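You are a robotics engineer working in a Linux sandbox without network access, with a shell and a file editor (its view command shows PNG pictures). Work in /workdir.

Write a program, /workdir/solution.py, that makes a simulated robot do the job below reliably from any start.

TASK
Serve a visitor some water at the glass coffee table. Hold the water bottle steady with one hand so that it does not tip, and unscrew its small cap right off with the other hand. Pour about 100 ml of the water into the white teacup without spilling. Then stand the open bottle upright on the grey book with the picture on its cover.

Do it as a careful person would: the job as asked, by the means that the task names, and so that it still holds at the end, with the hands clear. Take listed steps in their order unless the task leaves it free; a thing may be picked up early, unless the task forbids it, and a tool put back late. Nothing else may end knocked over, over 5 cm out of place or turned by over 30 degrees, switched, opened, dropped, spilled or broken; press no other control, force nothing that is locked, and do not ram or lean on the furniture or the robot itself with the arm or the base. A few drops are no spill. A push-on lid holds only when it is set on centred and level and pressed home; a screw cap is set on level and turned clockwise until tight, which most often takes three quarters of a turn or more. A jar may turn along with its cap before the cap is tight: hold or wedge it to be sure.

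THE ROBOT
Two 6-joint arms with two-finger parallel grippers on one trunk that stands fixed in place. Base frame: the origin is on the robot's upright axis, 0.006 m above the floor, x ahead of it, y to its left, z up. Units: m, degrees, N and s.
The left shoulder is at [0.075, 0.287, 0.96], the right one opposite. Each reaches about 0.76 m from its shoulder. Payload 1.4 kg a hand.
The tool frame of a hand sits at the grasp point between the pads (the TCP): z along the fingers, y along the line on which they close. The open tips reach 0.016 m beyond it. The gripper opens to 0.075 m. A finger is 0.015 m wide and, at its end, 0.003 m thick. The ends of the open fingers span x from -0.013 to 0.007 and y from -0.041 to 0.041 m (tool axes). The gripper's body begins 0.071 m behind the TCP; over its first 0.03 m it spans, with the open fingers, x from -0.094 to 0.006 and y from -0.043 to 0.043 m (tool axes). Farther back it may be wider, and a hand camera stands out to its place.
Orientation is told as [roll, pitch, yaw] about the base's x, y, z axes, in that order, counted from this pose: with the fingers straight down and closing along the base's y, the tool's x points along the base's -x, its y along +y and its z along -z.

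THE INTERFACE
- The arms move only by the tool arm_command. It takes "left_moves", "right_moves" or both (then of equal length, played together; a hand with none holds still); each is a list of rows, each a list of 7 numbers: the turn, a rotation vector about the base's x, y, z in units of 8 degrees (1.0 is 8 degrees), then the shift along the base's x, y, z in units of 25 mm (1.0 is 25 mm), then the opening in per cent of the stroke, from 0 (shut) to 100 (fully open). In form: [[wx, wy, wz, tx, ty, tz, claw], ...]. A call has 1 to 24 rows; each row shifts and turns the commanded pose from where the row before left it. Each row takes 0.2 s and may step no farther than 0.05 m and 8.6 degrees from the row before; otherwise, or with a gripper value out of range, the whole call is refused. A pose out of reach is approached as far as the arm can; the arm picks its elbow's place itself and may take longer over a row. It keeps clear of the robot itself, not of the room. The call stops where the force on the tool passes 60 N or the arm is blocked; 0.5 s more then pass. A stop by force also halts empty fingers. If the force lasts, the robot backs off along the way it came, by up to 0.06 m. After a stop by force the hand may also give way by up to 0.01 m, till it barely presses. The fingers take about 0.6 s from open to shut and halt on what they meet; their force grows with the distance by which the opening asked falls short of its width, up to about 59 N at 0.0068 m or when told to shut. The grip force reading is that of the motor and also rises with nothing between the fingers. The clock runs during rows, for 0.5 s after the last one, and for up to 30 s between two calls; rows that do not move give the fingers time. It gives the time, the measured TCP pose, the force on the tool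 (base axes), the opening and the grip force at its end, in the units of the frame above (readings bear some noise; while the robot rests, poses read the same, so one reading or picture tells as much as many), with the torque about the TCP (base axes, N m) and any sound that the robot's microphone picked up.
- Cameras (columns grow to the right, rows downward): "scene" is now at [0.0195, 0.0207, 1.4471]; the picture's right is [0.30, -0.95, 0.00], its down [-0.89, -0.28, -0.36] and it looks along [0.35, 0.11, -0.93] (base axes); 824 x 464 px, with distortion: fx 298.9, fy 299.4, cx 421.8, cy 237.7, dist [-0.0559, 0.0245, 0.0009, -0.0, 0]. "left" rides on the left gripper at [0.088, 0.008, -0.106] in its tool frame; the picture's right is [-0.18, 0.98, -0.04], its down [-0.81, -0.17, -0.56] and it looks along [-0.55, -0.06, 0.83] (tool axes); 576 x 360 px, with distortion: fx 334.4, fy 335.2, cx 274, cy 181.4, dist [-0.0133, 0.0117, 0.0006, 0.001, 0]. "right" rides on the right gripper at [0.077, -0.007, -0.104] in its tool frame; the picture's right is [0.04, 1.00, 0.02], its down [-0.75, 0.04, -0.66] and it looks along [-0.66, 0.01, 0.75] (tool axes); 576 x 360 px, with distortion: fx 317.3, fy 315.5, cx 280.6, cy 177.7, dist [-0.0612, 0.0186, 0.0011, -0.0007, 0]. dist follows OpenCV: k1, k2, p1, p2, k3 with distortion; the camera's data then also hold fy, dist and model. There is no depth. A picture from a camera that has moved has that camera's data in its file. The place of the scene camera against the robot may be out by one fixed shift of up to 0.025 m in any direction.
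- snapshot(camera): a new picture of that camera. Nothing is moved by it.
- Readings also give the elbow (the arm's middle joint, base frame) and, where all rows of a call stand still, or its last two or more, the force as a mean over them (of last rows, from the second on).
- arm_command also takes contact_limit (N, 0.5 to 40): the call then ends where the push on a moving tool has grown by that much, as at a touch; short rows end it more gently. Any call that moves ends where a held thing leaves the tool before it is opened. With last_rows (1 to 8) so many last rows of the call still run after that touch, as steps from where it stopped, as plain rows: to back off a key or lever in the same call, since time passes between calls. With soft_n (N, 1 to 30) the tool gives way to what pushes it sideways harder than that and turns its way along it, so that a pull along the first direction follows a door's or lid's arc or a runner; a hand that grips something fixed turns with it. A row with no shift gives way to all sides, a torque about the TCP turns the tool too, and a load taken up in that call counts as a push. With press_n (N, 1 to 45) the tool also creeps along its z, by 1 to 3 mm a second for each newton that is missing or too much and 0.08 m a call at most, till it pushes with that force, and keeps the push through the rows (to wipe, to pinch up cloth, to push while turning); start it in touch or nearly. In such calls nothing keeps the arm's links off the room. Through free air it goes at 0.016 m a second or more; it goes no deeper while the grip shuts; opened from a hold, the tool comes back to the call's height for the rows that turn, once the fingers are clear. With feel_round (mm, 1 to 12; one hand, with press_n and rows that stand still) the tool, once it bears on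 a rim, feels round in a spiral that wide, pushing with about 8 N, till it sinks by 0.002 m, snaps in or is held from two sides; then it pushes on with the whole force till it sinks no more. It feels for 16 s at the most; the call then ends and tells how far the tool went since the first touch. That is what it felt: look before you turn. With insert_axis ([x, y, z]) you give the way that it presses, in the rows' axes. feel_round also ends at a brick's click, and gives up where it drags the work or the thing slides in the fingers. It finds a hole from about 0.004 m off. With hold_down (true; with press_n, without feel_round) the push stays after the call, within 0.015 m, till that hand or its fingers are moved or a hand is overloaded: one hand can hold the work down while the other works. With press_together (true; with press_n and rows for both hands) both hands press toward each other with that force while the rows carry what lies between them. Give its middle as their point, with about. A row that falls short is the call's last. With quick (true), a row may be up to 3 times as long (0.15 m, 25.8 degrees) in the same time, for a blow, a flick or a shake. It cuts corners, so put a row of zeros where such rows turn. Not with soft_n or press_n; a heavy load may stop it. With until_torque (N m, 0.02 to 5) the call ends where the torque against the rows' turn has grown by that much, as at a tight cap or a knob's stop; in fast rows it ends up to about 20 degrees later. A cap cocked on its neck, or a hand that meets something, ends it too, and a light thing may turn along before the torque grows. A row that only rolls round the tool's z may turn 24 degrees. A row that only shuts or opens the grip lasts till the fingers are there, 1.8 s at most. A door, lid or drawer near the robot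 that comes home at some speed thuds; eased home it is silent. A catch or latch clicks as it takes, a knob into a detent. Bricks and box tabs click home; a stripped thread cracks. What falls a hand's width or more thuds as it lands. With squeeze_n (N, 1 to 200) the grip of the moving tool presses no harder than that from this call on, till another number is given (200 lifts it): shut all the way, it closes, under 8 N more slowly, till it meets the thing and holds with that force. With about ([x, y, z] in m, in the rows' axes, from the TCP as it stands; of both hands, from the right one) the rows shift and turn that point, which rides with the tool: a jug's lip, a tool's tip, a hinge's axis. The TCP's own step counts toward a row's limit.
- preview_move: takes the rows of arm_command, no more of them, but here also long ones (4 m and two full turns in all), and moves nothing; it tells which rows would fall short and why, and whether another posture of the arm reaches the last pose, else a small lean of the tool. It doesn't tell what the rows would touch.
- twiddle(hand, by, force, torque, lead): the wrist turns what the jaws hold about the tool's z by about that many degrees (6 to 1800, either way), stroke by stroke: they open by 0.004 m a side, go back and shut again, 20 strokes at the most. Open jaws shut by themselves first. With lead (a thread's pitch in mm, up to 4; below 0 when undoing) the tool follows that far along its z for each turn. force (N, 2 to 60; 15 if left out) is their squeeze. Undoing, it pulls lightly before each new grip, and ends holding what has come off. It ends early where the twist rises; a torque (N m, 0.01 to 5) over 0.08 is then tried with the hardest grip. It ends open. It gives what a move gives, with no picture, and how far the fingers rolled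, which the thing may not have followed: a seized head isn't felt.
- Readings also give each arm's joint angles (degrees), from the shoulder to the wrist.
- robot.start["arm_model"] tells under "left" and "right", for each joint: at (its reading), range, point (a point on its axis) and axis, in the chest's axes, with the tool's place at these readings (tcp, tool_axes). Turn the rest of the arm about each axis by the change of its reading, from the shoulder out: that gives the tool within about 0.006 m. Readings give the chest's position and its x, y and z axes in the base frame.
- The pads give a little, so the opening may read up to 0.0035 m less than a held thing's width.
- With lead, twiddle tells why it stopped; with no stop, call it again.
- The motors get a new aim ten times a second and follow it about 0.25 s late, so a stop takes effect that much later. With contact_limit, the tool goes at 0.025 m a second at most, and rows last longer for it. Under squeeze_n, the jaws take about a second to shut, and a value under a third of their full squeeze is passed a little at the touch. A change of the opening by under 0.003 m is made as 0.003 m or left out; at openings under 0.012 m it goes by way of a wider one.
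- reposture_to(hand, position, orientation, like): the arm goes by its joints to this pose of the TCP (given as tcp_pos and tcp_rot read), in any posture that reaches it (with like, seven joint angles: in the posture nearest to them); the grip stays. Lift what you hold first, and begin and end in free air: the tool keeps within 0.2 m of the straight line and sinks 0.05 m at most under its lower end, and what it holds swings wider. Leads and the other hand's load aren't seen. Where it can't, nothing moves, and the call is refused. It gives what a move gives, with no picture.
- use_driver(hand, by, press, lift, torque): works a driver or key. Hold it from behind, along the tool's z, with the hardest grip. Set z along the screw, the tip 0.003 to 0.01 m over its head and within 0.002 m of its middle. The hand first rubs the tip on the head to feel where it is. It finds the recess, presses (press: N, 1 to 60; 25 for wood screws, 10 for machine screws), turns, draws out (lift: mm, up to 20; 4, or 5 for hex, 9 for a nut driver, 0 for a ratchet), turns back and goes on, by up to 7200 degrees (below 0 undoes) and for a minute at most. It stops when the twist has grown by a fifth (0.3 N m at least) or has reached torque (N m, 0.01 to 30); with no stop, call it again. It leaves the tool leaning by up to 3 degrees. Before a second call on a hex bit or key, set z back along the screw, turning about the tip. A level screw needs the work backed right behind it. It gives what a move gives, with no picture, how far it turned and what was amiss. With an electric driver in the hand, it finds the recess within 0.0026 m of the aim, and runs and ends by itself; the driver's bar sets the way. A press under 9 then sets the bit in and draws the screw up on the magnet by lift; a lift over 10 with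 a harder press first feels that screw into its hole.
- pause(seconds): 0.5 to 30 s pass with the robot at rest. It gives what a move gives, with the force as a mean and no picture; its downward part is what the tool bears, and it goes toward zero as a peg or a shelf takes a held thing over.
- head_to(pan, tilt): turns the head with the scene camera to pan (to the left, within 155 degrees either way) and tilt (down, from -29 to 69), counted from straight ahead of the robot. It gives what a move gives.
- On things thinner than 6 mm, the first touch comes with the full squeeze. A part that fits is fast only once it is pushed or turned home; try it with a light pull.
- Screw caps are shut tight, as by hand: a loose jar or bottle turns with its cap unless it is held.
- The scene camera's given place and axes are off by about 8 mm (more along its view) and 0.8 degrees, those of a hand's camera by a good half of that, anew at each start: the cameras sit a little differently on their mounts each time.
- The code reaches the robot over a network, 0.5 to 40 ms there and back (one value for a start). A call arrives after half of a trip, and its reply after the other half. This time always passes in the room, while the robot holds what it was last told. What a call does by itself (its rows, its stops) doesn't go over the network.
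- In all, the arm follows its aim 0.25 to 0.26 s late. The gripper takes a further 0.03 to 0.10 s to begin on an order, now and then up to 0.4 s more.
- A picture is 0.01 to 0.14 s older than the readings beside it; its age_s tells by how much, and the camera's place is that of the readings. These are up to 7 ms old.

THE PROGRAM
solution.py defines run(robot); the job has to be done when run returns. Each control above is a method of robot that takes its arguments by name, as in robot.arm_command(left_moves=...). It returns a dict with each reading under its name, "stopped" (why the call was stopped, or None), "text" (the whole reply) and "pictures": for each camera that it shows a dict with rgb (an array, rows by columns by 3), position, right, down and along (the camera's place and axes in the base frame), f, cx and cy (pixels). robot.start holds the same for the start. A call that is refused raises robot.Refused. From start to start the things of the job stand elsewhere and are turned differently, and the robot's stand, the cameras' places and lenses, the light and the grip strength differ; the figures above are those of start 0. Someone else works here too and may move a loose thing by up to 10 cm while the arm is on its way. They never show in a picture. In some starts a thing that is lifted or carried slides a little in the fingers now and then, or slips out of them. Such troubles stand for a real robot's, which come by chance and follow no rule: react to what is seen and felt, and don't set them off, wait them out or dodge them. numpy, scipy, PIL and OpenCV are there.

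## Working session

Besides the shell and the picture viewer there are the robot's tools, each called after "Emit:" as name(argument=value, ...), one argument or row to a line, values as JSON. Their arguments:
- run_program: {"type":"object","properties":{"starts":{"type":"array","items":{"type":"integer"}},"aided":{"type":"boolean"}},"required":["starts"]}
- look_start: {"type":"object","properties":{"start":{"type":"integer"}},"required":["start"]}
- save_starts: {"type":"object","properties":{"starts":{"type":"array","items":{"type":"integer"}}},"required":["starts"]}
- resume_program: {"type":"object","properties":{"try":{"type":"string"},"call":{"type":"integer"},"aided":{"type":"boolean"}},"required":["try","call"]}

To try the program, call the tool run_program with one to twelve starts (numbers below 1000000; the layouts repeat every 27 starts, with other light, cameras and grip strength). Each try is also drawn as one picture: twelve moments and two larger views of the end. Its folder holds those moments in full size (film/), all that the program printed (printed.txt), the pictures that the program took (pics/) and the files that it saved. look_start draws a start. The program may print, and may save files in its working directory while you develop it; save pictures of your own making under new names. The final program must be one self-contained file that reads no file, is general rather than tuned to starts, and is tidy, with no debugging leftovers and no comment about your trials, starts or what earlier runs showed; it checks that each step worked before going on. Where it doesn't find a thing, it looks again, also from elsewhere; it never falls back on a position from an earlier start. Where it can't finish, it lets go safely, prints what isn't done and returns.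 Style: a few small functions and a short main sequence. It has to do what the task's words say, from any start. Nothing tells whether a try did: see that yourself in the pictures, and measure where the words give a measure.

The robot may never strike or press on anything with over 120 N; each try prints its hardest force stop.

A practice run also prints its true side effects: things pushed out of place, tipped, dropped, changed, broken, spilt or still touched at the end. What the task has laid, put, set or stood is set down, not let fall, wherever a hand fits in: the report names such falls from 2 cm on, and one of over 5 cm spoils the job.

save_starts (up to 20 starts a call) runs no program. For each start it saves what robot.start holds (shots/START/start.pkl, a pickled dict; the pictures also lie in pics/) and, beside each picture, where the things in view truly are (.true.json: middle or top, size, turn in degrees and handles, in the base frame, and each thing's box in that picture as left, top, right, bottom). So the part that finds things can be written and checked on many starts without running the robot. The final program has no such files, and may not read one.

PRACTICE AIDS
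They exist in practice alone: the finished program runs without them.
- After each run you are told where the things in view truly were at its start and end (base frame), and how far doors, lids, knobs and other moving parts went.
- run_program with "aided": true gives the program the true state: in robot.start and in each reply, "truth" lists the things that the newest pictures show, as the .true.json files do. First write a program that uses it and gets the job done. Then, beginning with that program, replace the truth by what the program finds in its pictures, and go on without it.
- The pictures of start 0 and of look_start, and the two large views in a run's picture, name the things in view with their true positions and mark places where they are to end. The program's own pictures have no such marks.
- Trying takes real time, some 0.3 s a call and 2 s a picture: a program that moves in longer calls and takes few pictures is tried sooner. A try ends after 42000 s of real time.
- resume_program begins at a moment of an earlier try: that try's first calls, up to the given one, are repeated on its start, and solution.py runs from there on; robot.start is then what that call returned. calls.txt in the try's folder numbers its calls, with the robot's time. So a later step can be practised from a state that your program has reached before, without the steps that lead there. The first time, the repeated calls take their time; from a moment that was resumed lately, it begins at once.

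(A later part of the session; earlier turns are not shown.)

```bash
cd /workdir && cat src/d_plan.py
```

```text
# ---------------------------------------------------------------- choosing poses and ways
# The bottle's frame lies in the middle of its foot, with x the way that the holding hand points.

GRIP = up(0.073) @ pointing(0, 22)
BESIDE = shift([-0.052, 0, 0.096]) @ pointing(0, 28)
FACING = shift([-0.085, 0, 0.125]) @ pointing(0, 40)
HOVER = shift([-0.085, 0, 0.255]) @ pointing(0, 50)
BOTTLE_BALLS = np.array([[0, 0, z, r] for z, r in [(0.025, 0.036), (0.075, 0.034), (0.125, 0.034), (0.2, 0.018)]])
PINCH = up(0.009) @ pointing(0, 75)  # the hand on the cap, from the cap's middle
STROKE = np.linspace(-50, 50, 21)  # degrees that the hand turns the cap at one go
FIRST_TILT, DRY_TILT, LAST_TILT = 36, 58, 97  # degrees: as the bottle comes to the cup, before it can run, and at most
ALL_ROUND, SHARED = (-180, 180), [(0.2, 0.65), (-0.35, 0.35)]  # yaws; x and y where both arms may reach
PARK = np.array([-80, 5, 100, 10, 90, 0])  # joint angles that keep an arm out of the way
CAMERA = np.array([0.081, 0, -0.104])  # about where a hand has its camera
BOTTLE_CLAW = 73  # per cent; fingers that shut no farther than this cannot buckle the thin bottle
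CAP_CLAW = 90  # per cent; fingers that are open round the cap


def standing(x, y, z, yaw):
    return shift(vec(x, y, z)) @ turn(Z, yaw)


def above_cap(pinch):
    """Hand that has the cap in view on its way to this pinch."""
    return up(0.045) @ pinch @ shift([0.015, 0, -0.015])


def pouring(cup, heading, spin, tilt):
    """Bottle tilted with its lip over the cup, as low as its foot and the rim allow."""
    t = np.radians(tilt)
    height = BOTTLE_HEIGHT * np.cos(t) + 0.021 * np.sin(t) + np.interp(tilt, [FIRST_TILT, 55, 68], [0.085, 0.032, 0.02])
    return (shift(cup) @ turn(Z, heading) @ shift(vec(-0.01, 0, np.maximum(height, CUP_HEIGHT + 0.026)))
            @ turn(Y, tilt) @ shift([-0.011, 0, -BOTTLE_HEIGHT]) @ turn(Z, spin))


def viewing(target, heading, elevation, distance, roll):
    """Hand whose camera has the target in view, just beyond the fingertips."""
    return (shift(target) @ turn(Z, heading) @ turn(Y, elevation) @ shift(vec(-distance, 0, 0)) @ turn(X, roll)
            @ pointing(0, 28) @ shift(-CAMERA))


def best(score, *ranges, effort=5):
    """Search the ranges for the values with the highest score; gives those values and their score."""
    low, high = np.array(ranges, float).T
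    tries = RANDOM.uniform(low, high, (120, effort * len(ranges), len(ranges)))
    for keep, spread in [(80, 0.1), (60, 0.07), (40, 0.05), (30, 0.03), (20, 0.02), (10, 0.01), (5, 0.005), (1, 0)]:
        scores = score(*np.vstack(tries).T[..., None]).reshape(len(tries), -1)
        top = tries[np.arange(len(tries)), scores.argmax(1)][np.argsort(-scores.max(1))[:keep], None]
        nearby = top + RANDOM.normal(0, spread, (keep, 3 * effort + 3, len(ranges))) * (high - low)
        tries = np.hstack([top, nearby]).clip(low, high)
    return top[0, 0], scores.max()


def worst(*margins):
    """Joint score of margins that count as ample at 1 and as none at 0; the smallest weighs most."""
    margins = np.array(np.broadcast_arrays(*margins))
    return margins.min(0).clip(max=1) + 0.1 * (margins.clip(max=2).mean(0) - 1)


def from_arm(points, arm, poses):
    """Distance from points to an arm at these poses."""
    centres = balls(arm.side, joints(arm.side, poses))
    return (length(points[..., None, :] - centres[..., None, :, :]) - BALLS[:, 4]).min(-1)


class Layout:
    """Where the things stand, and which poses and ways of the arms that leaves free."""

    def __init__(self):
        self.table = self.book = None  # poses of the middles of their tops
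        self.bottle = self.cup = self.cap = None  # middles of their feet
        self.holder, self.hold = None, GRIP  # the arm that has the bottle, and its hand's pose in the bottle's frame

    @property
    def level(self):
        """Height of the table's top."""
        return TABLE_HEIGHT if self.table is None else self.table[Z, 3]

    def held(self, hand):
        """Pose of the held bottle for a pose of the hand."""
        return hand @ np.linalg.inv(self.hold)

    def room(self, points, bottle=False):
        """Distance from points to the robot's trunk or the nearest thing on the table."""
        blocks = [(shift([0.045, 0, 0.85]), (0.11, 0.41, 0.03), 0), (up(0.5), (0, 0, 1), 0.09)]
        if self.book is not None:
            blocks += [(self.book @ up(-0.1), (*BOOK_HALF + 0.01, 0.1), 0),
                       (self.book @ up(-0.122), (*BOOK_HALF + 0.04, 0.1), 0.015)]
        blocks += [(shift(foot), (0, 0, height), radius) for foot, height, radius
                   in [(self.cup, CUP_HEIGHT, 0.065), (self.cap, 0.013, 0.02)] if foot is not None]
        if bottle and self.bottle is not None:
            frame = self.held(self.holder.goal) if self.holder else shift(self.bottle)
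            blocks.append((frame @ up(BOTTLE_HEIGHT / 2), (0, 0, BOTTLE_HEIGHT / 2), 0.03))
        nearest = np.inf
        for pose, half, radius in blocks:
            out = abs((points - place(pose)) @ pose[:3, :3]) - half
            aside, above = length(out[..., :2].clip(0)) - radius, out[..., Z]
            nearest = np.minimum(nearest, np.hypot(aside.clip(0), above.clip(0)) + np.maximum(aside, above).clip(max=0))
        return nearest

    def free_spot(self, spots, radius):
        """Margin of a place on the table for a thing of that radius."""
        inside = (TABLE_HALF - abs((spots - place(self.table)) @ self.table[:3, :2])).min(-1)
        return ((np.minimum(inside - 0.02, self.room(spots)) - radius) / 0.04).min(-1)

    def margins(self, arm, q, other=None, bottle=False):
        """Margin of each posture against joint limits, things, the table and the other arm at the poses given."""
        centres, radii = balls(arm.side, q), BALLS[:, 4]
        gaps = np.minimum(self.room(centres, bottle), centres[..., Z] - self.level + 0.02)
        if other is not None:
            gaps = np.minimum(gaps, from_arm(centres, arm.other, other) + np.where(radii < 0.02, 0.055, -0.018))
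        return np.minimum((slack(q) - 3) / 10, (gaps - radii).min(-1) / 0.04)

    def ease(self, arm, poses, other=None, bottle=False):
        return self.margins(arm, joints(arm.side, poses), other, bottle).min(-1)

    def access(self, arm, frame):
        """Margin for taking the bottle from a place, or standing it there."""
        hold = self.hold if arm is self.holder else GRIP
        return self.ease(arm, frame @ np.array([HOVER, FACING, BESIDE, hold, up(0.04) @ hold]))

    def plan_grip(self, arm):
        """Yaw at which to take the bottle where it stands."""
        return best(lambda yaw: worst(self.access(arm, standing(*self.bottle[:2], self.level, yaw))), ALL_ROUND)

    def plan_handover(self, arm):
        """Place (x, y) on the table and this arm's and the other's yaw for holding the bottle there."""
        def score(x, y, mine, theirs):
            z = self.level
            return worst(self.free_spot(vec(x, y, z), 0.035), self.access(arm, standing(x, y, z, mine)),
                         self.access(arm.other, shift(arm.offset * [1, 1, 0]) @ standing(x, y, z, theirs)))
        return best(score, *SHARED, ALL_ROUND, ALL_ROUND)

    def plan_rest(self, arm):
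        """Place (x, y) and yaw for standing the carried bottle on the table, as near as may be."""
        def score(x, y, yaw):
            frame = standing(x, y, self.level, yaw)
            way = length(place(frame @ self.hold - arm.goal)[:, 0, :2])
            return np.minimum(worst(self.free_spot(place(frame), 0.035), self.access(arm, frame)), 0.5) - way
        return best(score, (0.1, 0.75), (-0.7, 0.7), ALL_ROUND)

    def plan_uncapping(self, holder, mover=None, yaws=ALL_ROUND):
        """Place (x, y) and yaw for the mover, if any, the holder's yaw, and the other hand's in mid stroke."""
        def score(x, y, drop, yaw, twist):
            frame = standing(x, y, self.level, yaw)
            pinches = shift(holder.offset) @ standing(x, y, self.level + CAP_MIDDLE, twist + STROKE[::10]) @ PINCH
            poses = np.hstack([pinches, up(0.025) @ pinches, above_cap(pinches[:, -1:])])
            margins = [self.access(holder, frame), self.ease(holder.other, poses, frame @ GRIP)]
            if mover:
                margins += [self.free_spot(place(frame), 0.035), self.access(mover, frame @ turn(Z, drop - yaw))]
            return worst(*margins)
        return best(score, *(SHARED if mover else zip(self.bottle[:2], self.bottle[:2])), ALL_ROUND, yaws, ALL_ROUND)

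    def plan_carrying(self, arm, spot):
        """The hand's pitch, and its yaws at the start and the end, for carrying the bottle to the spot by its cap."""
        def score(pitch, yaw, last_yaw):
            feet = standing(*np.array([self.bottle, spot]).T, np.hstack([yaw, last_yaw]))
            ends = feet @ up(CAP_MIDDLE) @ pointing(0, pitch)
            return worst(self.ease(arm, np.hstack([above_cap(ends), up(0.04) @ ends, up(-0.02) @ ends])),
                         pitch[:, 0] / 55, 2 - abs(yaw - last_yaw)[:, 0] / 90)
        return best(score, (35, 80), ALL_ROUND, ALL_ROUND)

    def plan_cap_rest(self, arm, other):
        """Place (x, y), yaw and lean for laying the cap down, well away from the other hand at its pose."""
        def score(x, y, yaw, lean):
            spot = vec(x, y, self.level)
            poses = standing(x, y, self.level + np.array([0.045, 0.12]), yaw) @ turn(Y, lean) @ PINCH
            lowest = joints(arm.side, up(-0.055) @ poses[:, 0])
            return worst(self.free_spot(spot, 0.03), length(spot - place(other))[:, 0] / 0.17, 1.6 + lean[:, 0] / 20,
                         self.ease(arm, poses, other, bool(self.holder)), slack(lowest) / 9,
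                         (self.room(balls(arm.side, lowest)) - BALLS[:, 4]).min(-1) / 0.03)
        return best(score, (0.1, 0.7), (-0.7, 0.7), ALL_ROUND, (-15, 0))

    def watching(self, *view):
        """Hand that has both the cup and the bottle's neck above it in view."""
        return viewing(self.cup + [0, 0, CUP_HEIGHT + 0.05], *view)

    def view_margins(self, arm, frames, view):
        """Margins of the other hand's view of the cup while this arm has the bottle at these poses."""
        eye, hands = self.watching(*view), frames @ self.hold
        sight = self.cup + (place(eye @ shift(CAMERA)) - self.cup) * np.array([[0.35], [0.5], [0.7]])
        bottle = place(frames[:, :, None] @ shift(BOTTLE_BALLS[:, :3]))
        return (self.ease(arm.other, eye, hands), from_arm(sight[:, None], arm, hands[:, 1:]).min((1, 2)) / 0.04,
                (from_arm(bottle, arm.other, eye) - BOTTLE_BALLS[:, 3]).min((1, 2)) / 0.06,
                (0.6 - view[2][:, 0]) / 0.25, 1.2 - abs(view[3][:, 0]) / 220)

    def plan_pour(self, arm):
        """Heading and spin of the bottle for pouring, then the other hand's view of the cup."""
        def score(heading, spin, *view):
            frames = pouring(self.cup, heading, spin, np.array([FIRST_TILT, 55, 80, LAST_TILT]))
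            body = place(frames[:, :, None] @ shift(BOTTLE_BALLS[:2, :3]))
            return worst(self.ease(arm, frames @ self.hold), *self.view_margins(arm, frames, view),
                         (self.room(body) - BOTTLE_BALLS[:2, 3]).min((1, 2)) / 0.025, 1.4 - abs(spin[:, 0]) / 70,
                         (view[1][:, 0] - 25) / 25, 1.7 - abs(np.cos(np.radians(view[0] - heading))[:, 0] + 0.15) * 1.2)
        return best(score, ALL_ROUND, (-60, 60), ALL_ROUND, (32, 58), (0.26, 0.53), (-120, 120))

    def plan_side_view(self, arm, heading, spin, first):
        """A second view of the cup, well apart from the first."""
        def score(*view):
            ways = [(turn(Z, angles[0]) @ turn(Y, angles[1]))[..., :3, X] for angles in (first, view)]
            frames = pouring(self.cup, heading, spin, np.array([[DRY_TILT] * 2]))
            return worst(*self.view_margins(arm, frames, view), length(ways[0] - ways[1])[:, 0] / 0.6 - 0.3,
                         2 - length((self.watching(*view) - self.watching(*first))[:, 0, :3, :3]).sum(-1) / 4)
        return best(score, ALL_ROUND, (30, 68), (0.26, 0.53), ALL_ROUND)

    def plan_view(self, arm, target):
        """Heading, elevation, distance and roll for a look at the target from above."""
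        def score(*view):
            eye = viewing(target, *view)
            return worst(self.ease(arm, eye, arm.other.goal, True), view[1][:, 0] / 55, (0.8 - view[2][:, 0]) / 0.3,
                         (eye[:, 0, Z, 3] - TABLE_HEIGHT - BOTTLE_HEIGHT) / 0.06)
        return best(score, ALL_ROUND, (35, 90), (0.42, 0.62), ALL_ROUND)

    def plan_book(self, arm):
        """Place (along and across the book, from its middle) and yaw for standing the bottle on it."""
        def score(along, across, yaw):
            frame = shift(place(self.book @ shift(vec(along, across, 0)))) @ turn(Z, yaw)
            bare = Layout()
            bare.table, bare.cup, bare.holder, bare.hold = self.book, self.cup, self.holder, self.hold
            return worst(bare.access(arm, frame) + 0.2, 1.1 - np.hypot(along / 0.075, across / 0.05)[:, 0])
        return best(score, (-0.06, 0.06), (-0.04, 0.04), ALL_ROUND)

    def way_margins(self, arm, q):
        """Margin of each posture on a way; a carried bottle has to stay clear of things and must not tilt."""
        margins = self.margins(arm, q, arm.other.goal, arm is not self.holder)
        if arm is not self.holder:
            return margins
        frames = self.held(links(arm.side, q)[2])
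        gaps = self.room(place(frames[..., None, :, :] @ shift(BOTTLE_BALLS[:, :3]))) - BOTTLE_BALLS[:, 3]
        tilts = np.degrees(np.arccos(frames[..., Z, Z].clip(-1, 1)))
        return np.min([margins, gaps.min(-1) / 0.03, (frames[..., Z, 3] - self.level) / CUP_HEIGHT,
                       (max(tilts[..., [0, -1]].max(), 12) + 8 - tilts) / 6], 0)

    def plan_way(self, arm, end):
        """Poses on a clear way from the arm's goal to the pose end; with something in the hand, on a short one."""
        ends, laden = joints(arm.side, np.array([arm.goal, end])), arm.claw < CAP_CLAW

        def way(bulge, count):
            t = np.linspace(0, 1, count)[:, None]
            return ends[0] + t * (ends[1] - ends[0]) + np.sin(np.pi * t) * bulge

        def score(*bulge):
            bulge = np.stack(bulge, -1)
            q = way(bulge, 16)
            far = length(np.diff(place(links(arm.side, q)[2]), axis=1)).sum(-1) if laden else 0
            tight = ((1.25 - self.way_margins(arm, q)).clip(0) ** 2).sum(-1)
            return -tight - 2.5 * far - (length(bulge[:, 0]) / 100) ** 2

        direct = self.way_margins(arm, way(0, 60))
        for effort in (1, 3):
            q = way(0 if direct.min() > 1.1 and not laden else best(score, *[(-45, 45)] * 6, effort=effort)[0], 60)
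            if self.way_margins(arm, q).min() >= min(*direct[[0, -1]] - 0.15, 0):
                return links(arm.side, q)[2]
        raise Trouble(f"the {arm.name} arm has no clear way")
```

```bash
cd /workdir && sed -n 1,330p src/e_job.py
```

```text
# ---------------------------------------------------------------- handling the bottle

UPRIGHT = np.cos(np.radians(7))
SERVING = 100  # ml
THINGS = ("book", "cup", "bottle")


def yaw_of(pose):
    """Yaw of a hand whose jaws are level."""
    return np.degrees(np.arctan2(-pose[X, Y], pose[Y, Y]))


def feasible(plan, what, least=-0.25):
    note("plan", what, plan[1], plan[0])
    if plan[1] < least:
        raise Trouble(f"there is no way to {what}")
    return plan[0]


class Handling(Layout):
    """Looking round, and taking, carrying and standing the bottle."""

    def __init__(self, robot):
        super().__init__()
        self.robot = robot
        self.arms = left, right = Arm(robot, "left", 1), Arm(robot, "right", -1)
        left.other, right.other = right, left
        self.scene_error = np.zeros(3)  # from where the scene camera finds a thing to where the hands do
        self.lost = set(THINGS)  # what has to be searched for
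        self.beside = None  # the arm whose fingers are round the bottle's body
        self.soft = False  # whether the bottle gives much in a gentle grip
        self.marks = None  # the print on the label, as the holder's camera first saw it
        self.slid = 0  # how far the bottle has slid in the hand since then
        self.taken_at = None  # the holder's pose as it lifted the bottle
        self.tries = Counter()  # how often each arm has been tried in each role
        self.poured = self.setbacks = 0

    def scene(self):
        return View(self.robot.snapshot(camera="scene")["pictures"]["scene"], shift(self.scene_error), [PLATE])

    def book_in(self, view):
        book, scale, fit = find_book(view, self.table)
        note("book", fit, place(book))
        unmoved = self.book is not None and abs(book - self.book).max() < 0.12
        return up(BOOKS_HEIGHT * (scale - 1)) @ book if fit > (0.62 if unmoved else 0.69) else None

    def cup_in(self, view):
        rim, fit = find_cup(view, place(self.table @ up(CUP_HEIGHT)), 0.53)
        top = view.at_height(view.pixels(place(rim)), self.level + CUP_HEIGHT)
        return top - [0, 0, CUP_HEIGHT] if fit > 0.68 and over(self.table, TABLE_HALF, place(rim)) > -0.04 else None

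    def bottle_in(self, view):
        if self.cap is None:
            return find_shut_bottle(view, self.table)
        return find_open_bottle(view, vec(*self.bottle[:2], self.level), 0.14)

    def notice(self, view, things=THINGS[:2]):
        """Take over the places of those things that the picture shows clearly."""
        for thing in things:
            found = {"book": self.book_in, "cup": self.cup_in, "bottle": self.bottle_in}[thing](view)
            if found is not None:
                setattr(self, thing, found)
                self.lost = self.lost - {thing}

    def check_eye(self, arm):
        """Point the hand here and there until its camera has seen the dark fingertips against something light."""
        for swing, wrist in [(30, 55), (70, 55), (70, -50), (0, -50), (50, 40)]:
            note("eye", arm.name, arm.eye[1], arm.eye[0])
            if arm.eye[1] > 0.76:
                break
            self.travel(arm, links(arm.side, PARK + [swing, 0, 0, wrist, 0, 0])[2])
            arm.look()
        self.park(arm)

    def face_table(self):
        for pan in (-10, -60, 40):
            self.robot.head_to(pan=pan, tilt=68)
            table, _, fit = find_table(self.scene())
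            note("table", fit, place(table))
            if fit > 0.29 - 0.02 * self.setbacks:
                return table
        raise Trouble("the table is not in sight")

    def look_at(self, spot):
        arm = self.arms[int(spot[Y] < 0)]
        self.park(arm.other)
        self.travel(arm, viewing(spot, *feasible(self.plan_view(arm, spot), "look there", 0)))
        return arm.look()

    def survey(self):
        """Find the things by the scene camera; the hands look for what it misses, where least has been seen."""
        self.park_both()
        if self.table is None:
            self.table = self.face_table()
            for arm in self.arms:
                self.check_eye(arm)
        view = self.scene()
        self.notice(view, THINGS)
        spots = place(self.table @ shift(corners(np.linspace(-0.39, 0.39, 7), (-0.18, 0, 0.18), CUP_HEIGHT)))
        seen = 2 * view.shows(spots)
        for _ in range(14):
            if not self.lost:
                return self.park_both()
            least = seen.argmin()
            seen[least] += 0.7
            with suppress(Trouble):
                view = self.look_at(spots[least])
                self.notice(view, self.lost)
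                seen += view.shows(spots)
        missed, self.lost = self.lost, {thing for thing in THINGS if getattr(self, thing) is None}
        raise Trouble("not in sight: the " + " and the ".join(missed))

    def choose(self, role, merit):
        """The arm with the higher merit for a role; it counts for less the more often it has been tried in it."""
        return max(self.arms, key=lambda arm: merit(arm) - 0.05 * self.tries[role, arm] ** 2)

    def travel(self, arm, pose):
        if abs(pose - arm.goal).max() > 1e-6:
            arm.follow(self.plan_way(arm, pose), 0.1 if arm is self.holder else 0.17)

    def park(self, arm):
        if arm is not self.holder:
            arm.claw = 100
            self.travel(arm, links(arm.side, PARK)[2])

    def park_both(self):
        for arm in self.arms:
            self.park(arm)

    def sight(self, arm, yaw, reach):
        """Correct the standing bottle's place by the hand's camera; gives the lean that it seems to have there."""
        frame = find_label(arm.look(), standing(*self.bottle, yaw), reach)
        self.bottle = place(up(-LABEL_MIDDLE) @ frame @ up(LABEL_MIDDLE))
        return Rotation.from_matrix((turn(Z, -yaw) @ frame)[:3, :3]).as_rotvec(degrees=True)

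    def approach(self, arm, yaw):
        """Bring the open fingers round the standing bottle, steering by the hand's camera."""
        self.park(arm.other)
        self.bottle[Z] = self.level
        self.travel(arm, standing(*self.bottle, yaw) @ HOVER)
        top, self.lost = [0, 0, 0.205 if self.cap is None else NECK_RING], {"bottle"}
        self.bottle, self.lost = find_top(arm.look(), self.bottle + top) - top, set()
        self.notice(self.scene())
        if self.access(arm, standing(*self.bottle[:2], self.level + np.array([[0], [0.025]]), yaw)).max() < -0.35:
            raise Trouble("something is in the way")
        arm.line(standing(*self.bottle, yaw) @ FACING)
        self.beside, leans = arm, [np.zeros(3)]
        for pose, reach in [(BESIDE, 0.03), (between(BESIDE, GRIP)[12], 0.012), (GRIP, 0.012)]:
            leans.append(self.sight(arm, yaw, reach))
            roll, pitch, _ = np.mean(leans, 0)
            lean = up(LABEL_MIDDLE) @ turn(X, roll) @ turn(Y, pitch) @ up(-LABEL_MIDDLE)
            arm.line(arm.raised(standing(*self.bottle, yaw) @ lean @ pose))
            arm.settle()

    def take(self, arm, yaw):
        self.approach(arm, yaw)
        self.grip(arm)
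        self.align_scene()
        self.notice(self.scene())

    def feel_for_ribs(self, arm):
        """Turn the open hand round a soft bottle to where it feels widest, since it buckles between its ribs."""
        def width(pose):
            arm.fingers(100)
            arm.line(pose)
            return arm.fingers(BOTTLE_CLAW, 3)

        turns = np.arange(-20, 21, 10)
        fan = np.array([*map(arm.raised, shift(self.bottle) @ turn(Z, turns) @ shift(-self.bottle) @ arm.goal)])
        free = np.minimum(self.access(arm, standing(*self.bottle, yaw_of(arm.goal) + turns[:, None])),
                          self.ease(arm, fan[:, None], arm.other.goal))
        poses = fan[sorted([k for k in (2, 1, 3, 0, 4) if free[k] >= min(free[2], 0.1)][:3])]
        widest = max([*poses, *poses[::-1]], key=width)
        note("ribs", yaw_of(widest) - yaw_of(fan[2]), free)
        arm.fingers(100)
        arm.line(widest)

    def grip(self, arm):
        """Grip the bottle gently; then harder if it is stiff, or farther if it is dented."""
        self.soft = self.soft or arm.fingers(BOTTLE_CLAW, 14) < 0.0578
        if self.soft:
            self.feel_for_ribs(arm)
            arm.fingers(BOTTLE_CLAW, 14)
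        if arm.reading("finger_gap") > 0.057:
            arm.fingers(BOTTLE_CLAW, 25)
        elif arm.reading("grasp_force") < 6:
            note("gentle", arm.reading("finger_gap"), arm.reading("grasp_force"))
            arm.fingers(BOTTLE_CLAW - 10, 12)
        if arm.reading("finger_gap") > 0.066 or not 5 < arm.reading("grasp_force") < 33:
            raise Trouble("the hand has no proper grip on the bottle")
        across, yaw = arm.pose[:3, Y], yaw_of(arm.goal)
        self.bottle -= across * (across @ (self.bottle + place(GRIP - arm.pose)))
        self.holder, self.hold = arm, np.linalg.inv(standing(*self.bottle, yaw)) @ arm.pose
        self.marks, self.slid = label_marks(arm.look(), standing(*self.bottle, yaw)), 0
        note("held", self.bottle, place(self.hold), arm.reading("finger_gap"), arm.reading("grasp_force"))

    def align_scene(self):
        """Shift what the scene camera has seen so that it agrees with the hand that has just found the bottle."""
        error = vec(0, 0, self.bottle[Z] - self.level)
        seen = find_shut_bottle(self.scene(), self.table) if self.cap is None else None
        if seen is not None and length(self.bottle - seen) < 0.045:
            error = self.bottle - seen
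        note("scene error", error)
        self.scene_error += error
        self.table, self.book, self.cup = shift(error) @ self.table, shift(error) @ self.book, self.cup + error

    def check_hold(self, limit=0.034):
        """Look whether the bottle has slid or swung in the hand, and allow for it."""
        arm = self.holder
        view, before = arm.look(), self.held(arm.pose)
        near = locate(view, view.red, self.marks, before, 0.003, (2, 4))
        far = locate(view, view.red, self.marks, before, (0.012, 0.003, 0.03), (2, 25))
        frame, fit = max(near, far, key=lambda one: one[1])
        turned, slid = map(length, steps(np.array([before, frame]) @ self.hold))
        note("hold", round(fit, 2), turned.round(1), (slid * 1000).round(1))
        if fit > 0.3 and (turned > 4 or slid > 0.004):
            self.hold, self.slid = np.linalg.inv(frame) @ arm.pose, self.slid + slid
            note("slipped", place(self.hold), np.degrees(np.arcsin(-self.hold[Z, Z])))
        if fit < 0.3 or self.slid > limit:
            raise Trouble("the bottle has slipped in the hand")

    @property
    def weight(self):
        return 4.2 - 0.01 * self.poured

    def lift(self):
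        arm = self.holder
        if not arm.load:
            self.taken_at = arm.goal
            if self.beside and arm.reading("grasp_force") < 13:  # a gentle grip has to follow if the wall gives
                arm.fingers(min(arm.claw, BOTTLE_CLAW - 5), 14)
            arm.line(arm.goal, weight=self.weight)
            arm.line(up(0.04) @ arm.goal, 0.04)
            if self.beside:
                self.check_hold(0.018)

    def check_spot(self, arm, pose):
        """Look whether the cup has come to stand where the hand is about to put something down."""
        self.notice(self.scene(), ["cup"])
        middle = self.cup + [0, 0, CUP_HEIGHT / 2]
        if min(*from_arm(middle[None], arm, pose), length((middle - place(pose))[:2]) - LABEL_RADIUS) < CUP_RADIUS:
            raise Trouble("the cup is in the way")

    def set_down(self, frame):
        """Stand the carried bottle at this pose, and let go once it is upright there."""
        arm = self.holder
        self.travel(arm, up(0.08) @ frame @ self.hold)
        self.check_spot(arm, frame @ self.hold)
        for _ in range(3):
            self.check_hold()
            arm.line(up(0.025) @ frame @ self.hold)
            arm.settle()
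            arm.lower(0.07)
            self.check_hold()
            stands = self.held(arm.pose)
            self.bottle = place(stands)
            note("set down", self.bottle, self.bottle - place(frame), np.degrees(np.arccos(stands[Z, Z])))
            if stands[Z, Z] > UPRIGHT:
                return self.let_go()
            self.lift()
        raise Trouble("the bottle does not come to stand upright")

    def let_go(self):
        """Open the fingers, back off and look whether the bottle still stands."""
        arm, yaw = self.beside, yaw_of(self.beside.goal)
        self.holder, self.hold = None, GRIP
        arm.fingers(100)
        try:
            for pose in (BESIDE, FACING):
                arm.line(standing(*self.bottle, yaw) @ pose, 0.05)
            self.sight(arm, yaw, 0.03)
        finally:
            arm.line(standing(*self.bottle, yaw) @ HOVER)
            self.beside = None

    def pass_to(self, arm):
        """Get the bottle into this hand; if need be, the other one first stands it within its reach."""
        if self.holder is arm:
            return
        if not self.holder and self.plan_grip(arm)[1] < min(0.4, self.plan_grip(arm.other)[1] - 0.2):
            self.take(arm.other, *feasible(self.plan_grip(arm.other), "take the bottle"))
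        if self.holder:
            self.lift()
            x, y, yaw, _ = feasible(self.plan_handover(arm.other), "pass the bottle from hand to hand")
            self.set_down(standing(x, y, self.level, yaw))
            self.bottle[:2] += arm.other.offset[:2]
        self.take(arm, *feasible(self.plan_grip(arm), "take the bottle"))

    def reach_for_cap(self, arm, cap, pinch):
        """Bring the open hand to just above the cap; gives the cap's place as its camera finds it."""
        self.travel(arm, above_cap(shift(cap) @ pinch))
        cap = find_top(arm.look(), cap)
        arm.claw = CAP_CLAW
        arm.line(shift(cap + [0, 0, 0.028]) @ pinch)
        return find_cap(arm.look(), cap)

    def pinch_cap(self, arm, cap, pinch, squeeze=30):
        """Steer the fingers over the cap and down round it, and shut them; gives the cap's place."""
        for height in [0.025] * int(arm.goal[Z, 3] > cap[Z] + 0.02) + [0] * 4:
            arm.line(shift(cap + [0, 0, height]) @ pinch, 0.05)
            arm.settle()
            cap = find_cap(arm.look(), cap)
            if length(place(shift(cap) @ pinch - arm.pose)) < 0.0035:
                break
        if not 0.026 < arm.fingers(0, squeeze) < 0.035:
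            raise Trouble("the fingers have missed the cap")
        return cap

    def leave_cap(self, arm):
        if arm is self.holder:
            self.holder, self.hold = None, GRIP
        arm.fingers(CAP_CLAW)
        arm.line(up(0.06) @ arm.goal)
        self.park(arm)

    def put_down(self):
        """Stand the bottle upright where it was taken or on the nearest free spot, however it now sits in the hand."""
        arm = self.holder
        if arm.reading("grasp_force") > 5 and arm.reading("finger_gap") > 0.02:
            for step in [self.check_hold] * bool(self.beside) + [self.bring_to_rest]:
                with suppress(Trouble):
                    step()
            if arm.load:
                arm.lower(0.15)
        self.bottle[:2], arm.goal, arm.load = place(arm.pose)[:2], arm.pose, 0
        if not self.beside:
            self.leave_cap(arm)
```

```bash
cd /workdir && sed -n 330,640p src/e_job.py
```

```text
    def bring_to_rest(self):
        arm = self.holder
        if self.held(arm.goal)[Z, Z] < UPRIGHT or arm.load and length(place(arm.goal - self.taken_at)[:2]) > 0.025:
            x, y, yaw = self.plan_rest(arm)[0]
            arm.line(up(0.03) @ arm.goal, weight=self.weight - arm.load)
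            self.travel(arm, standing(x, y, self.level + 0.07, yaw) @ self.hold)


# ---------------------------------------------------------------- the job

class Job(Handling):
    cap_in_hand = False

    def merit(self, arm):
        """How well an arm is placed for holding the bottle while it is opened, and for all that follows."""
        (x, y, _, yaw, _), uncapping = self.plan_uncapping(arm, arm)
        cap_rest = self.plan_cap_rest(arm.other, standing(x, y, self.level, yaw) @ GRIP)[1]
        return (min(self.plan_pour(arm)[1], uncapping + 0.3, cap_rest + 0.3, 0.8)
                + 0.2 * (self.plan_book(arm)[1] > 0.5))

    def spot_for(self, holder, mover):
        """Place and yaw at which the mover can stand the bottle for the holder."""
        x, y, yaw, *_ = feasible(self.plan_uncapping(holder, mover), "reach the bottle with both hands")
        return vec(x, y, self.level), yaw

    def fetch_by_cap(self, holder):
        """Move the shut bottle when no hand can get at its side."""
        spot = self.spot_for(holder, holder)[0]
        arm = self.choose("carry", lambda one: self.plan_carrying(one, spot)[1])
        self.tries["carry", arm] += 1
        pitch, yaw, last_yaw = feasible(self.plan_carrying(arm, spot), "reach the bottle")
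        cap = self.reach_for_cap(arm, self.bottle + [0, 0, CAP_MIDDLE], pointing(yaw, pitch))
        self.bottle = cap - [0, 0, CAP_MIDDLE]
        self.align_scene()
        spot = self.spot_for(holder, holder)[0]
        cap = self.pinch_cap(arm, cap, pointing(yaw, pitch))
        self.holder, self.hold = arm, up(cap[Z] - self.level) @ pointing(0, pitch)
        self.lift()
        self.travel(arm, up(0.035) @ standing(*spot, last_yaw) @ self.hold)
        arm.lower(0.09)
        self.bottle = place(self.held(arm.pose))
        self.leave_cap(arm)

    def fetch(self, holder):
        """Stand the bottle where one hand can hold it and the other one reaches its cap."""
        easy = 0.4 + 0.1 * self.setbacks
        mover = max(holder, holder.other, key=lambda arm: min(self.plan_grip(arm)[1], easy))
        (yaw,), score = self.plan_grip(mover)
        if score < easy:
            return self.fetch_by_cap(holder)
        self.take(mover, yaw)
        self.lift()
        spot, yaw = self.spot_for(holder, mover)
        self.set_down(standing(*spot, yaw))

    def renew_hold(self):
        """Take a new grip if the bottle has turned or tipped in the holding hand."""
        arm, view = self.holder, self.holder.look()
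        note("spun?", locate(view, view.red, self.marks, self.held(arm.pose), 0.002, (2, 4))[1])
        if locate(view, view.red, self.marks, self.held(arm.pose), 0.002, (2, 4))[1] < 0.5:
            arm.fingers(100)
            self.grip(arm)

    def cap_is_free(self, arm):
        """Pull lightly: a free cap comes along and leaves the holding hand behind."""
        start, apart = arm.goal, (arm.pose - self.holder.pose)[Z, 3]
        for pull, least in [(0.016, 0.003), (0.03, 0.012)]:
            arm.line(up(pull) @ start)
            note("pull", (arm.pose - self.holder.pose)[Z, 3] - apart, self.holder.reading("finger_gap"))
            if (arm.pose - self.holder.pose)[Z, 3] - apart < least:
                arm.line(start)
                return False
        return arm.reading("finger_gap") > 0.02

    def unscrew(self):
        """Turn the cap of the held bottle anticlockwise, stroke by stroke, until it lifts off."""
        holder, arm = self.holder, self.holder.other
        yaws = feasible(self.plan_uncapping(holder, None, [yaw_of(holder.goal)] * 2), "reach the cap")[4] + STROKE
        pinches, top = turn(Z, yaws) @ PINCH, self.bottle + [0, 0, CAP_MIDDLE]
        end = self.reach_for_cap(arm, top + holder.offset, pinches[-1])
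        holder.offset, arm.offset = end - top, top - end
        back = shift(end + [0, 0, 0.025]) @ pinches[::-1]
        for squeeze in [30, 18, 18, 18] + [50, 30, 18, 18] * 2:  # only a tight cap needs a hard grip
            arm.follow(np.r_[[arm.goal], back], 0.17)
            start = self.pinch_cap(arm, find_cap(arm.look(), end), pinches[0], squeeze)
            drift = np.linspace(start - end, 0, len(STROKE))  # as the hand turns, its readings err another way
            arm.follow(shift(end + drift) @ pinches, 0.15)
            note("stroke", arm.reading("finger_gap"), drift[0], place(arm.pose - arm.goal))
            self.cap_in_hand = self.cap_is_free(arm)
            if self.cap_in_hand:
                return arm.line(up(0.03) @ arm.goal)
            arm.fingers(CAP_CLAW)
            self.renew_hold()
            end = find_cap(arm.look(), end)
            back = (shift(end + drift) @ pinches)[::-1]
        raise Trouble("the cap does not come off")

    def lay_cap_down(self):
        arm = self.holder.other
        if arm.fingers(0, 18) > 0.01:
            x, y, yaw, lean = feasible(self.plan_cap_rest(arm, self.holder.goal), "lay the cap down")
            pose = standing(x, y, self.level + self.holder.offset[Z] + 0.0065, yaw) @ turn(Y, lean) @ PINCH
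            self.travel(arm, up(0.08) @ pose)
            self.check_spot(arm, pose)
            arm.line(up(0.028) @ pose)
            arm.lower(0.08)
            note("cap down", place(arm.pose - pose))
            self.shed_cap(arm)
        else:
            print("The cap has slipped out of the fingers.")
        self.cap, self.cap_in_hand = vec(*place(arm.pose)[:2], self.level), False
        self.park(arm)

    def shed_cap(self, arm):
        """Let go of the cap on the table, and wipe it off there if it clings to a finger."""
        arm.fingers(CAP_CLAW)
        for wipe in (0.02, -0.03, 0.04):
            arm.line(up(0.06) @ arm.goal)
            if all(length(spot - place(arm.pose)) > 0.04 for spot in blue_spots(arm.look())):
                return
            arm.lower(0.1)
            arm.line(up(-0.008) @ arm.goal)
            arm.line(arm.goal @ shift([0, wipe, 0]), 0.03)
        raise Trouble("the cap clings to a finger")

    def open_bottle(self):
        if self.cap is not None:
            return
        self.survey()
        holder = self.choose("hold", self.merit)
        here, elsewhere = self.plan_uncapping(holder)[1], self.plan_uncapping(holder, holder)[1]
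        if here < min(0.6, elsewhere - 0.1) + 0.05 * self.tries["hold", holder] ** 2:
            self.fetch(holder)
        self.tries["hold", holder] += 1
        self.take(holder, feasible(self.plan_uncapping(holder), "reach the bottle with both hands")[3])
        self.unscrew()
        self.lay_cap_down()

    def watch_cup(self, angles, reach):
        """Take the free hand to a view of the cup; gives the rim's pose as its camera finds it."""
        watcher, top = self.holder.other, self.cup + [0, 0, CUP_HEIGHT]
        self.travel(watcher, self.watching(*angles))
        rim, fit = find_cup(watcher.look(), top, reach, 9)
        if fit < 0.58:
            self.lost = {"cup"}
            raise Trouble("the cup is not where it was")
        centred = shift((place(rim) - top).clip(-0.025, 0.025)) @ watcher.goal
        if self.ease(watcher, centred[None], self.holder.goal, True) > 0.3:
            watcher.line(centred)
        return find_rim(watcher.look(), rim, 0.012, (3, 3))[0]

    def bring_to_cup(self):
        """Hold the bottle ready over the cup, with the other hand watching; gives heading, spin and that view."""
        arm = self.holder
        for _ in range(3):
            heading, spin, *angles = feasible(self.plan_pour(arm), "pour into the cup")
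            self.lift()
            self.travel(arm, pouring(self.cup, heading, spin, FIRST_TILT) @ self.hold)
            self.check_hold()
            moved = (place(self.watch_cup(angles, 0.16)) - self.cup - arm.offset / 2) * [1, 1, 0]
            note("cup moved", moved)
            if length(moved) < 0.04:
                return heading, spin, angles
            self.cup += moved
            self.park(arm.other)
        raise Trouble("the cup does not stay where it is")

    def sight_neck(self, view, rim, reach):
        """A matrix that keeps what lies across the line of sight, and by how much the neck is off its place there."""
        frame = rim @ shift(-self.cup - [0, 0, CUP_HEIGHT]) @ self.held(self.holder.pose)
        found, fit = find_neck(view, frame, reach)
        rim_fit = find_rim(view, rim, 0.003)[1]
        meant, seen = place(np.array([frame, found]) @ up(NECK_RING))
        note("aim", round(fit, 2), round(rim_fit, 2), ((seen - meant) * 1000).round(), unit(seen - view.position).round(2))
        if fit < 0.28 or rim_fit < 0.4:
            raise Trouble("the bottle's neck is not over the cup")
        ray, miss = np.array([unit(seen - view.position), seen - meant]) @ rim[:3, :3]
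        across = np.eye(3) - np.outer(ray, ray)
        return across, across @ miss

    def take_aim(self, heading, spin, angles):
        """Correct the cup's place by where the neck is seen over it from two sides; gives the rim in the last view."""
        sights = [(0.04 * np.eye(3), np.zeros(3))]
        try:
            side_view = feasible(self.plan_side_view(self.holder, heading, spin, angles), "look from the side", 0.05)
            rim = self.watch_cup(side_view, 0.08)
            sights.append(self.sight_neck(self.holder.other.look(), rim, 0.05))
        except Trouble as trouble:
            print("Aiming by one view:", trouble)
        rim = self.watch_cup(angles, 0.08)
        sights.append(self.sight_neck(self.holder.other.look(), rim, 0.05))
        self.cup -= np.linalg.solve(*map(sum, zip(*sights)))
        note("aimed", np.linalg.solve(*map(sum, zip(*sights))))
        return rim

    def fill_cup(self, tip, rim, tilt, enough):
        """Tilt on bit by bit, keeping the stream thin, until the cup will hold enough; gives the last tilt."""
        for _ in range(150):
            tip(tilt)
            view = self.holder.other.look()
            flow = max(0, water_in(view, rim) - self.poured)
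            self.poured += flow
            note("tilt", tilt, self.poured)
            if self.poured + 0.7 * min(flow, 20) > enough:
                return tilt
            _, miss = self.sight_neck(view, rim, 0.025)
            self.cup -= 0.6 * miss
            if length(miss) < 0.01:
                tilt += 1 if self.poured < 8 else 0.4 if flow < 4 else -0.5 if flow > 14 else 0
            if tilt > LAST_TILT:
                break
        raise Trouble("no more water comes")

    def pour_in_rounds(self, heading, spin, angles):
        """Pour, and measure the calm water, until the cup holds a serving."""
        def tip(degrees, speed=0.06):
            cup = vec(*self.cup[:2], max(self.cup[Z], self.level - 0.025))
            self.holder.line(pouring(cup, heading, spin, degrees) @ self.hold, speed)

        try:
            tip(DRY_TILT)
            rim, tilt = self.take_aim(heading, spin, angles), DRY_TILT
            for extra in (-2, 3, 8, 13):  # running water may look higher than it is
                tilt = self.fill_cup(tip, rim, tilt, SERVING + extra) - 2
                tip(DRY_TILT, 0.1)
                self.robot.pause(seconds=3)
                self.poured = water_in(self.holder.other.look(), rim)
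                note("calm", self.poured)
                if self.poured > SERVING - 8:
                    return
            raise Trouble("the cup does not fill")
        finally:
            tip(DRY_TILT, 0.1)
            tip(FIRST_TILT, 0.1)

    def pour(self):
        if self.poured > SERVING - 8:
            return
        if not self.holder:
            self.survey()
            self.pass_to(max(self.arms, key=lambda arm: self.plan_pour(arm)[1] + 0.3 * (self.plan_book(arm)[1] > 0.5)))
        self.notice(self.scene())
        self.pour_in_rounds(*self.bring_to_cup())
        self.park(self.holder.other)
        self.check_hold()

    def spot_on_book(self):
        self.notice(self.scene())
        along, across, yaw = feasible(self.plan_book(self.holder), "reach the book")
        return standing(*place(self.book @ shift([along, across, 0])), yaw)

    def stand_on_book(self):
        if not self.holder:
            self.survey()
        arm = max(self.arms, key=lambda one: min(self.plan_book(one)[1], 0.55) + 0.01 * (one is self.holder))
        self.pass_to(arm)
        self.lift()
        self.travel(arm, up(0.08) @ self.spot_on_book() @ self.hold)
        self.set_down(self.spot_on_book())
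        self.park(arm)
        view = self.scene()
        self.notice(view)
        seen = find_open_bottle(view, self.bottle, 0.04)
        if over(self.book, BOOK_HALF, self.bottle if seen is None else seen) < 0.035:
            raise Trouble("the bottle does not stand well on the book")

    def free_other_hand(self):
        for arm in self.arms:
            if arm is not self.holder and self.cap_in_hand:
                self.lay_cap_down()
            elif arm is not self.holder and arm.claw < 100 and arm is not self.beside:
                self.leave_cap(arm)
            elif arm is not self.beside:
                self.park(arm)

    def clear_away(self):
        """Put down what the hands hold, and take both arms out of the way."""
        self.setbacks += 1
        actions = [self.free_other_hand] + [self.put_down] * bool(self.holder) + [self.let_go] * bool(self.beside)
        for action in actions + [self.park_both]:
            try:
                action()
            except (Trouble, self.robot.Refused) as trouble:
                print("Trouble while clearing away:", trouble)


def run(robot):
    job = Job(robot)
    to_do = {"opening the bottle": job.open_bottle, "pouring the water": job.pour,
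             "standing the bottle on the book": job.stand_on_book}
    while to_do and job.setbacks < 8:
        name, step = next(iter(to_do.items()))
        try:
            step()
            del to_do[name]
        except (Trouble, robot.Refused) as trouble:
            print(f"Trouble while {name}: {trouble}")
            note("TROUBLE", name, str(trouble))
            job.clear_away()
    print(f"The cup holds about {job.poured:.0f} ml.", "Not done: " + ", ".join(to_do) if to_do else "All done.")
```

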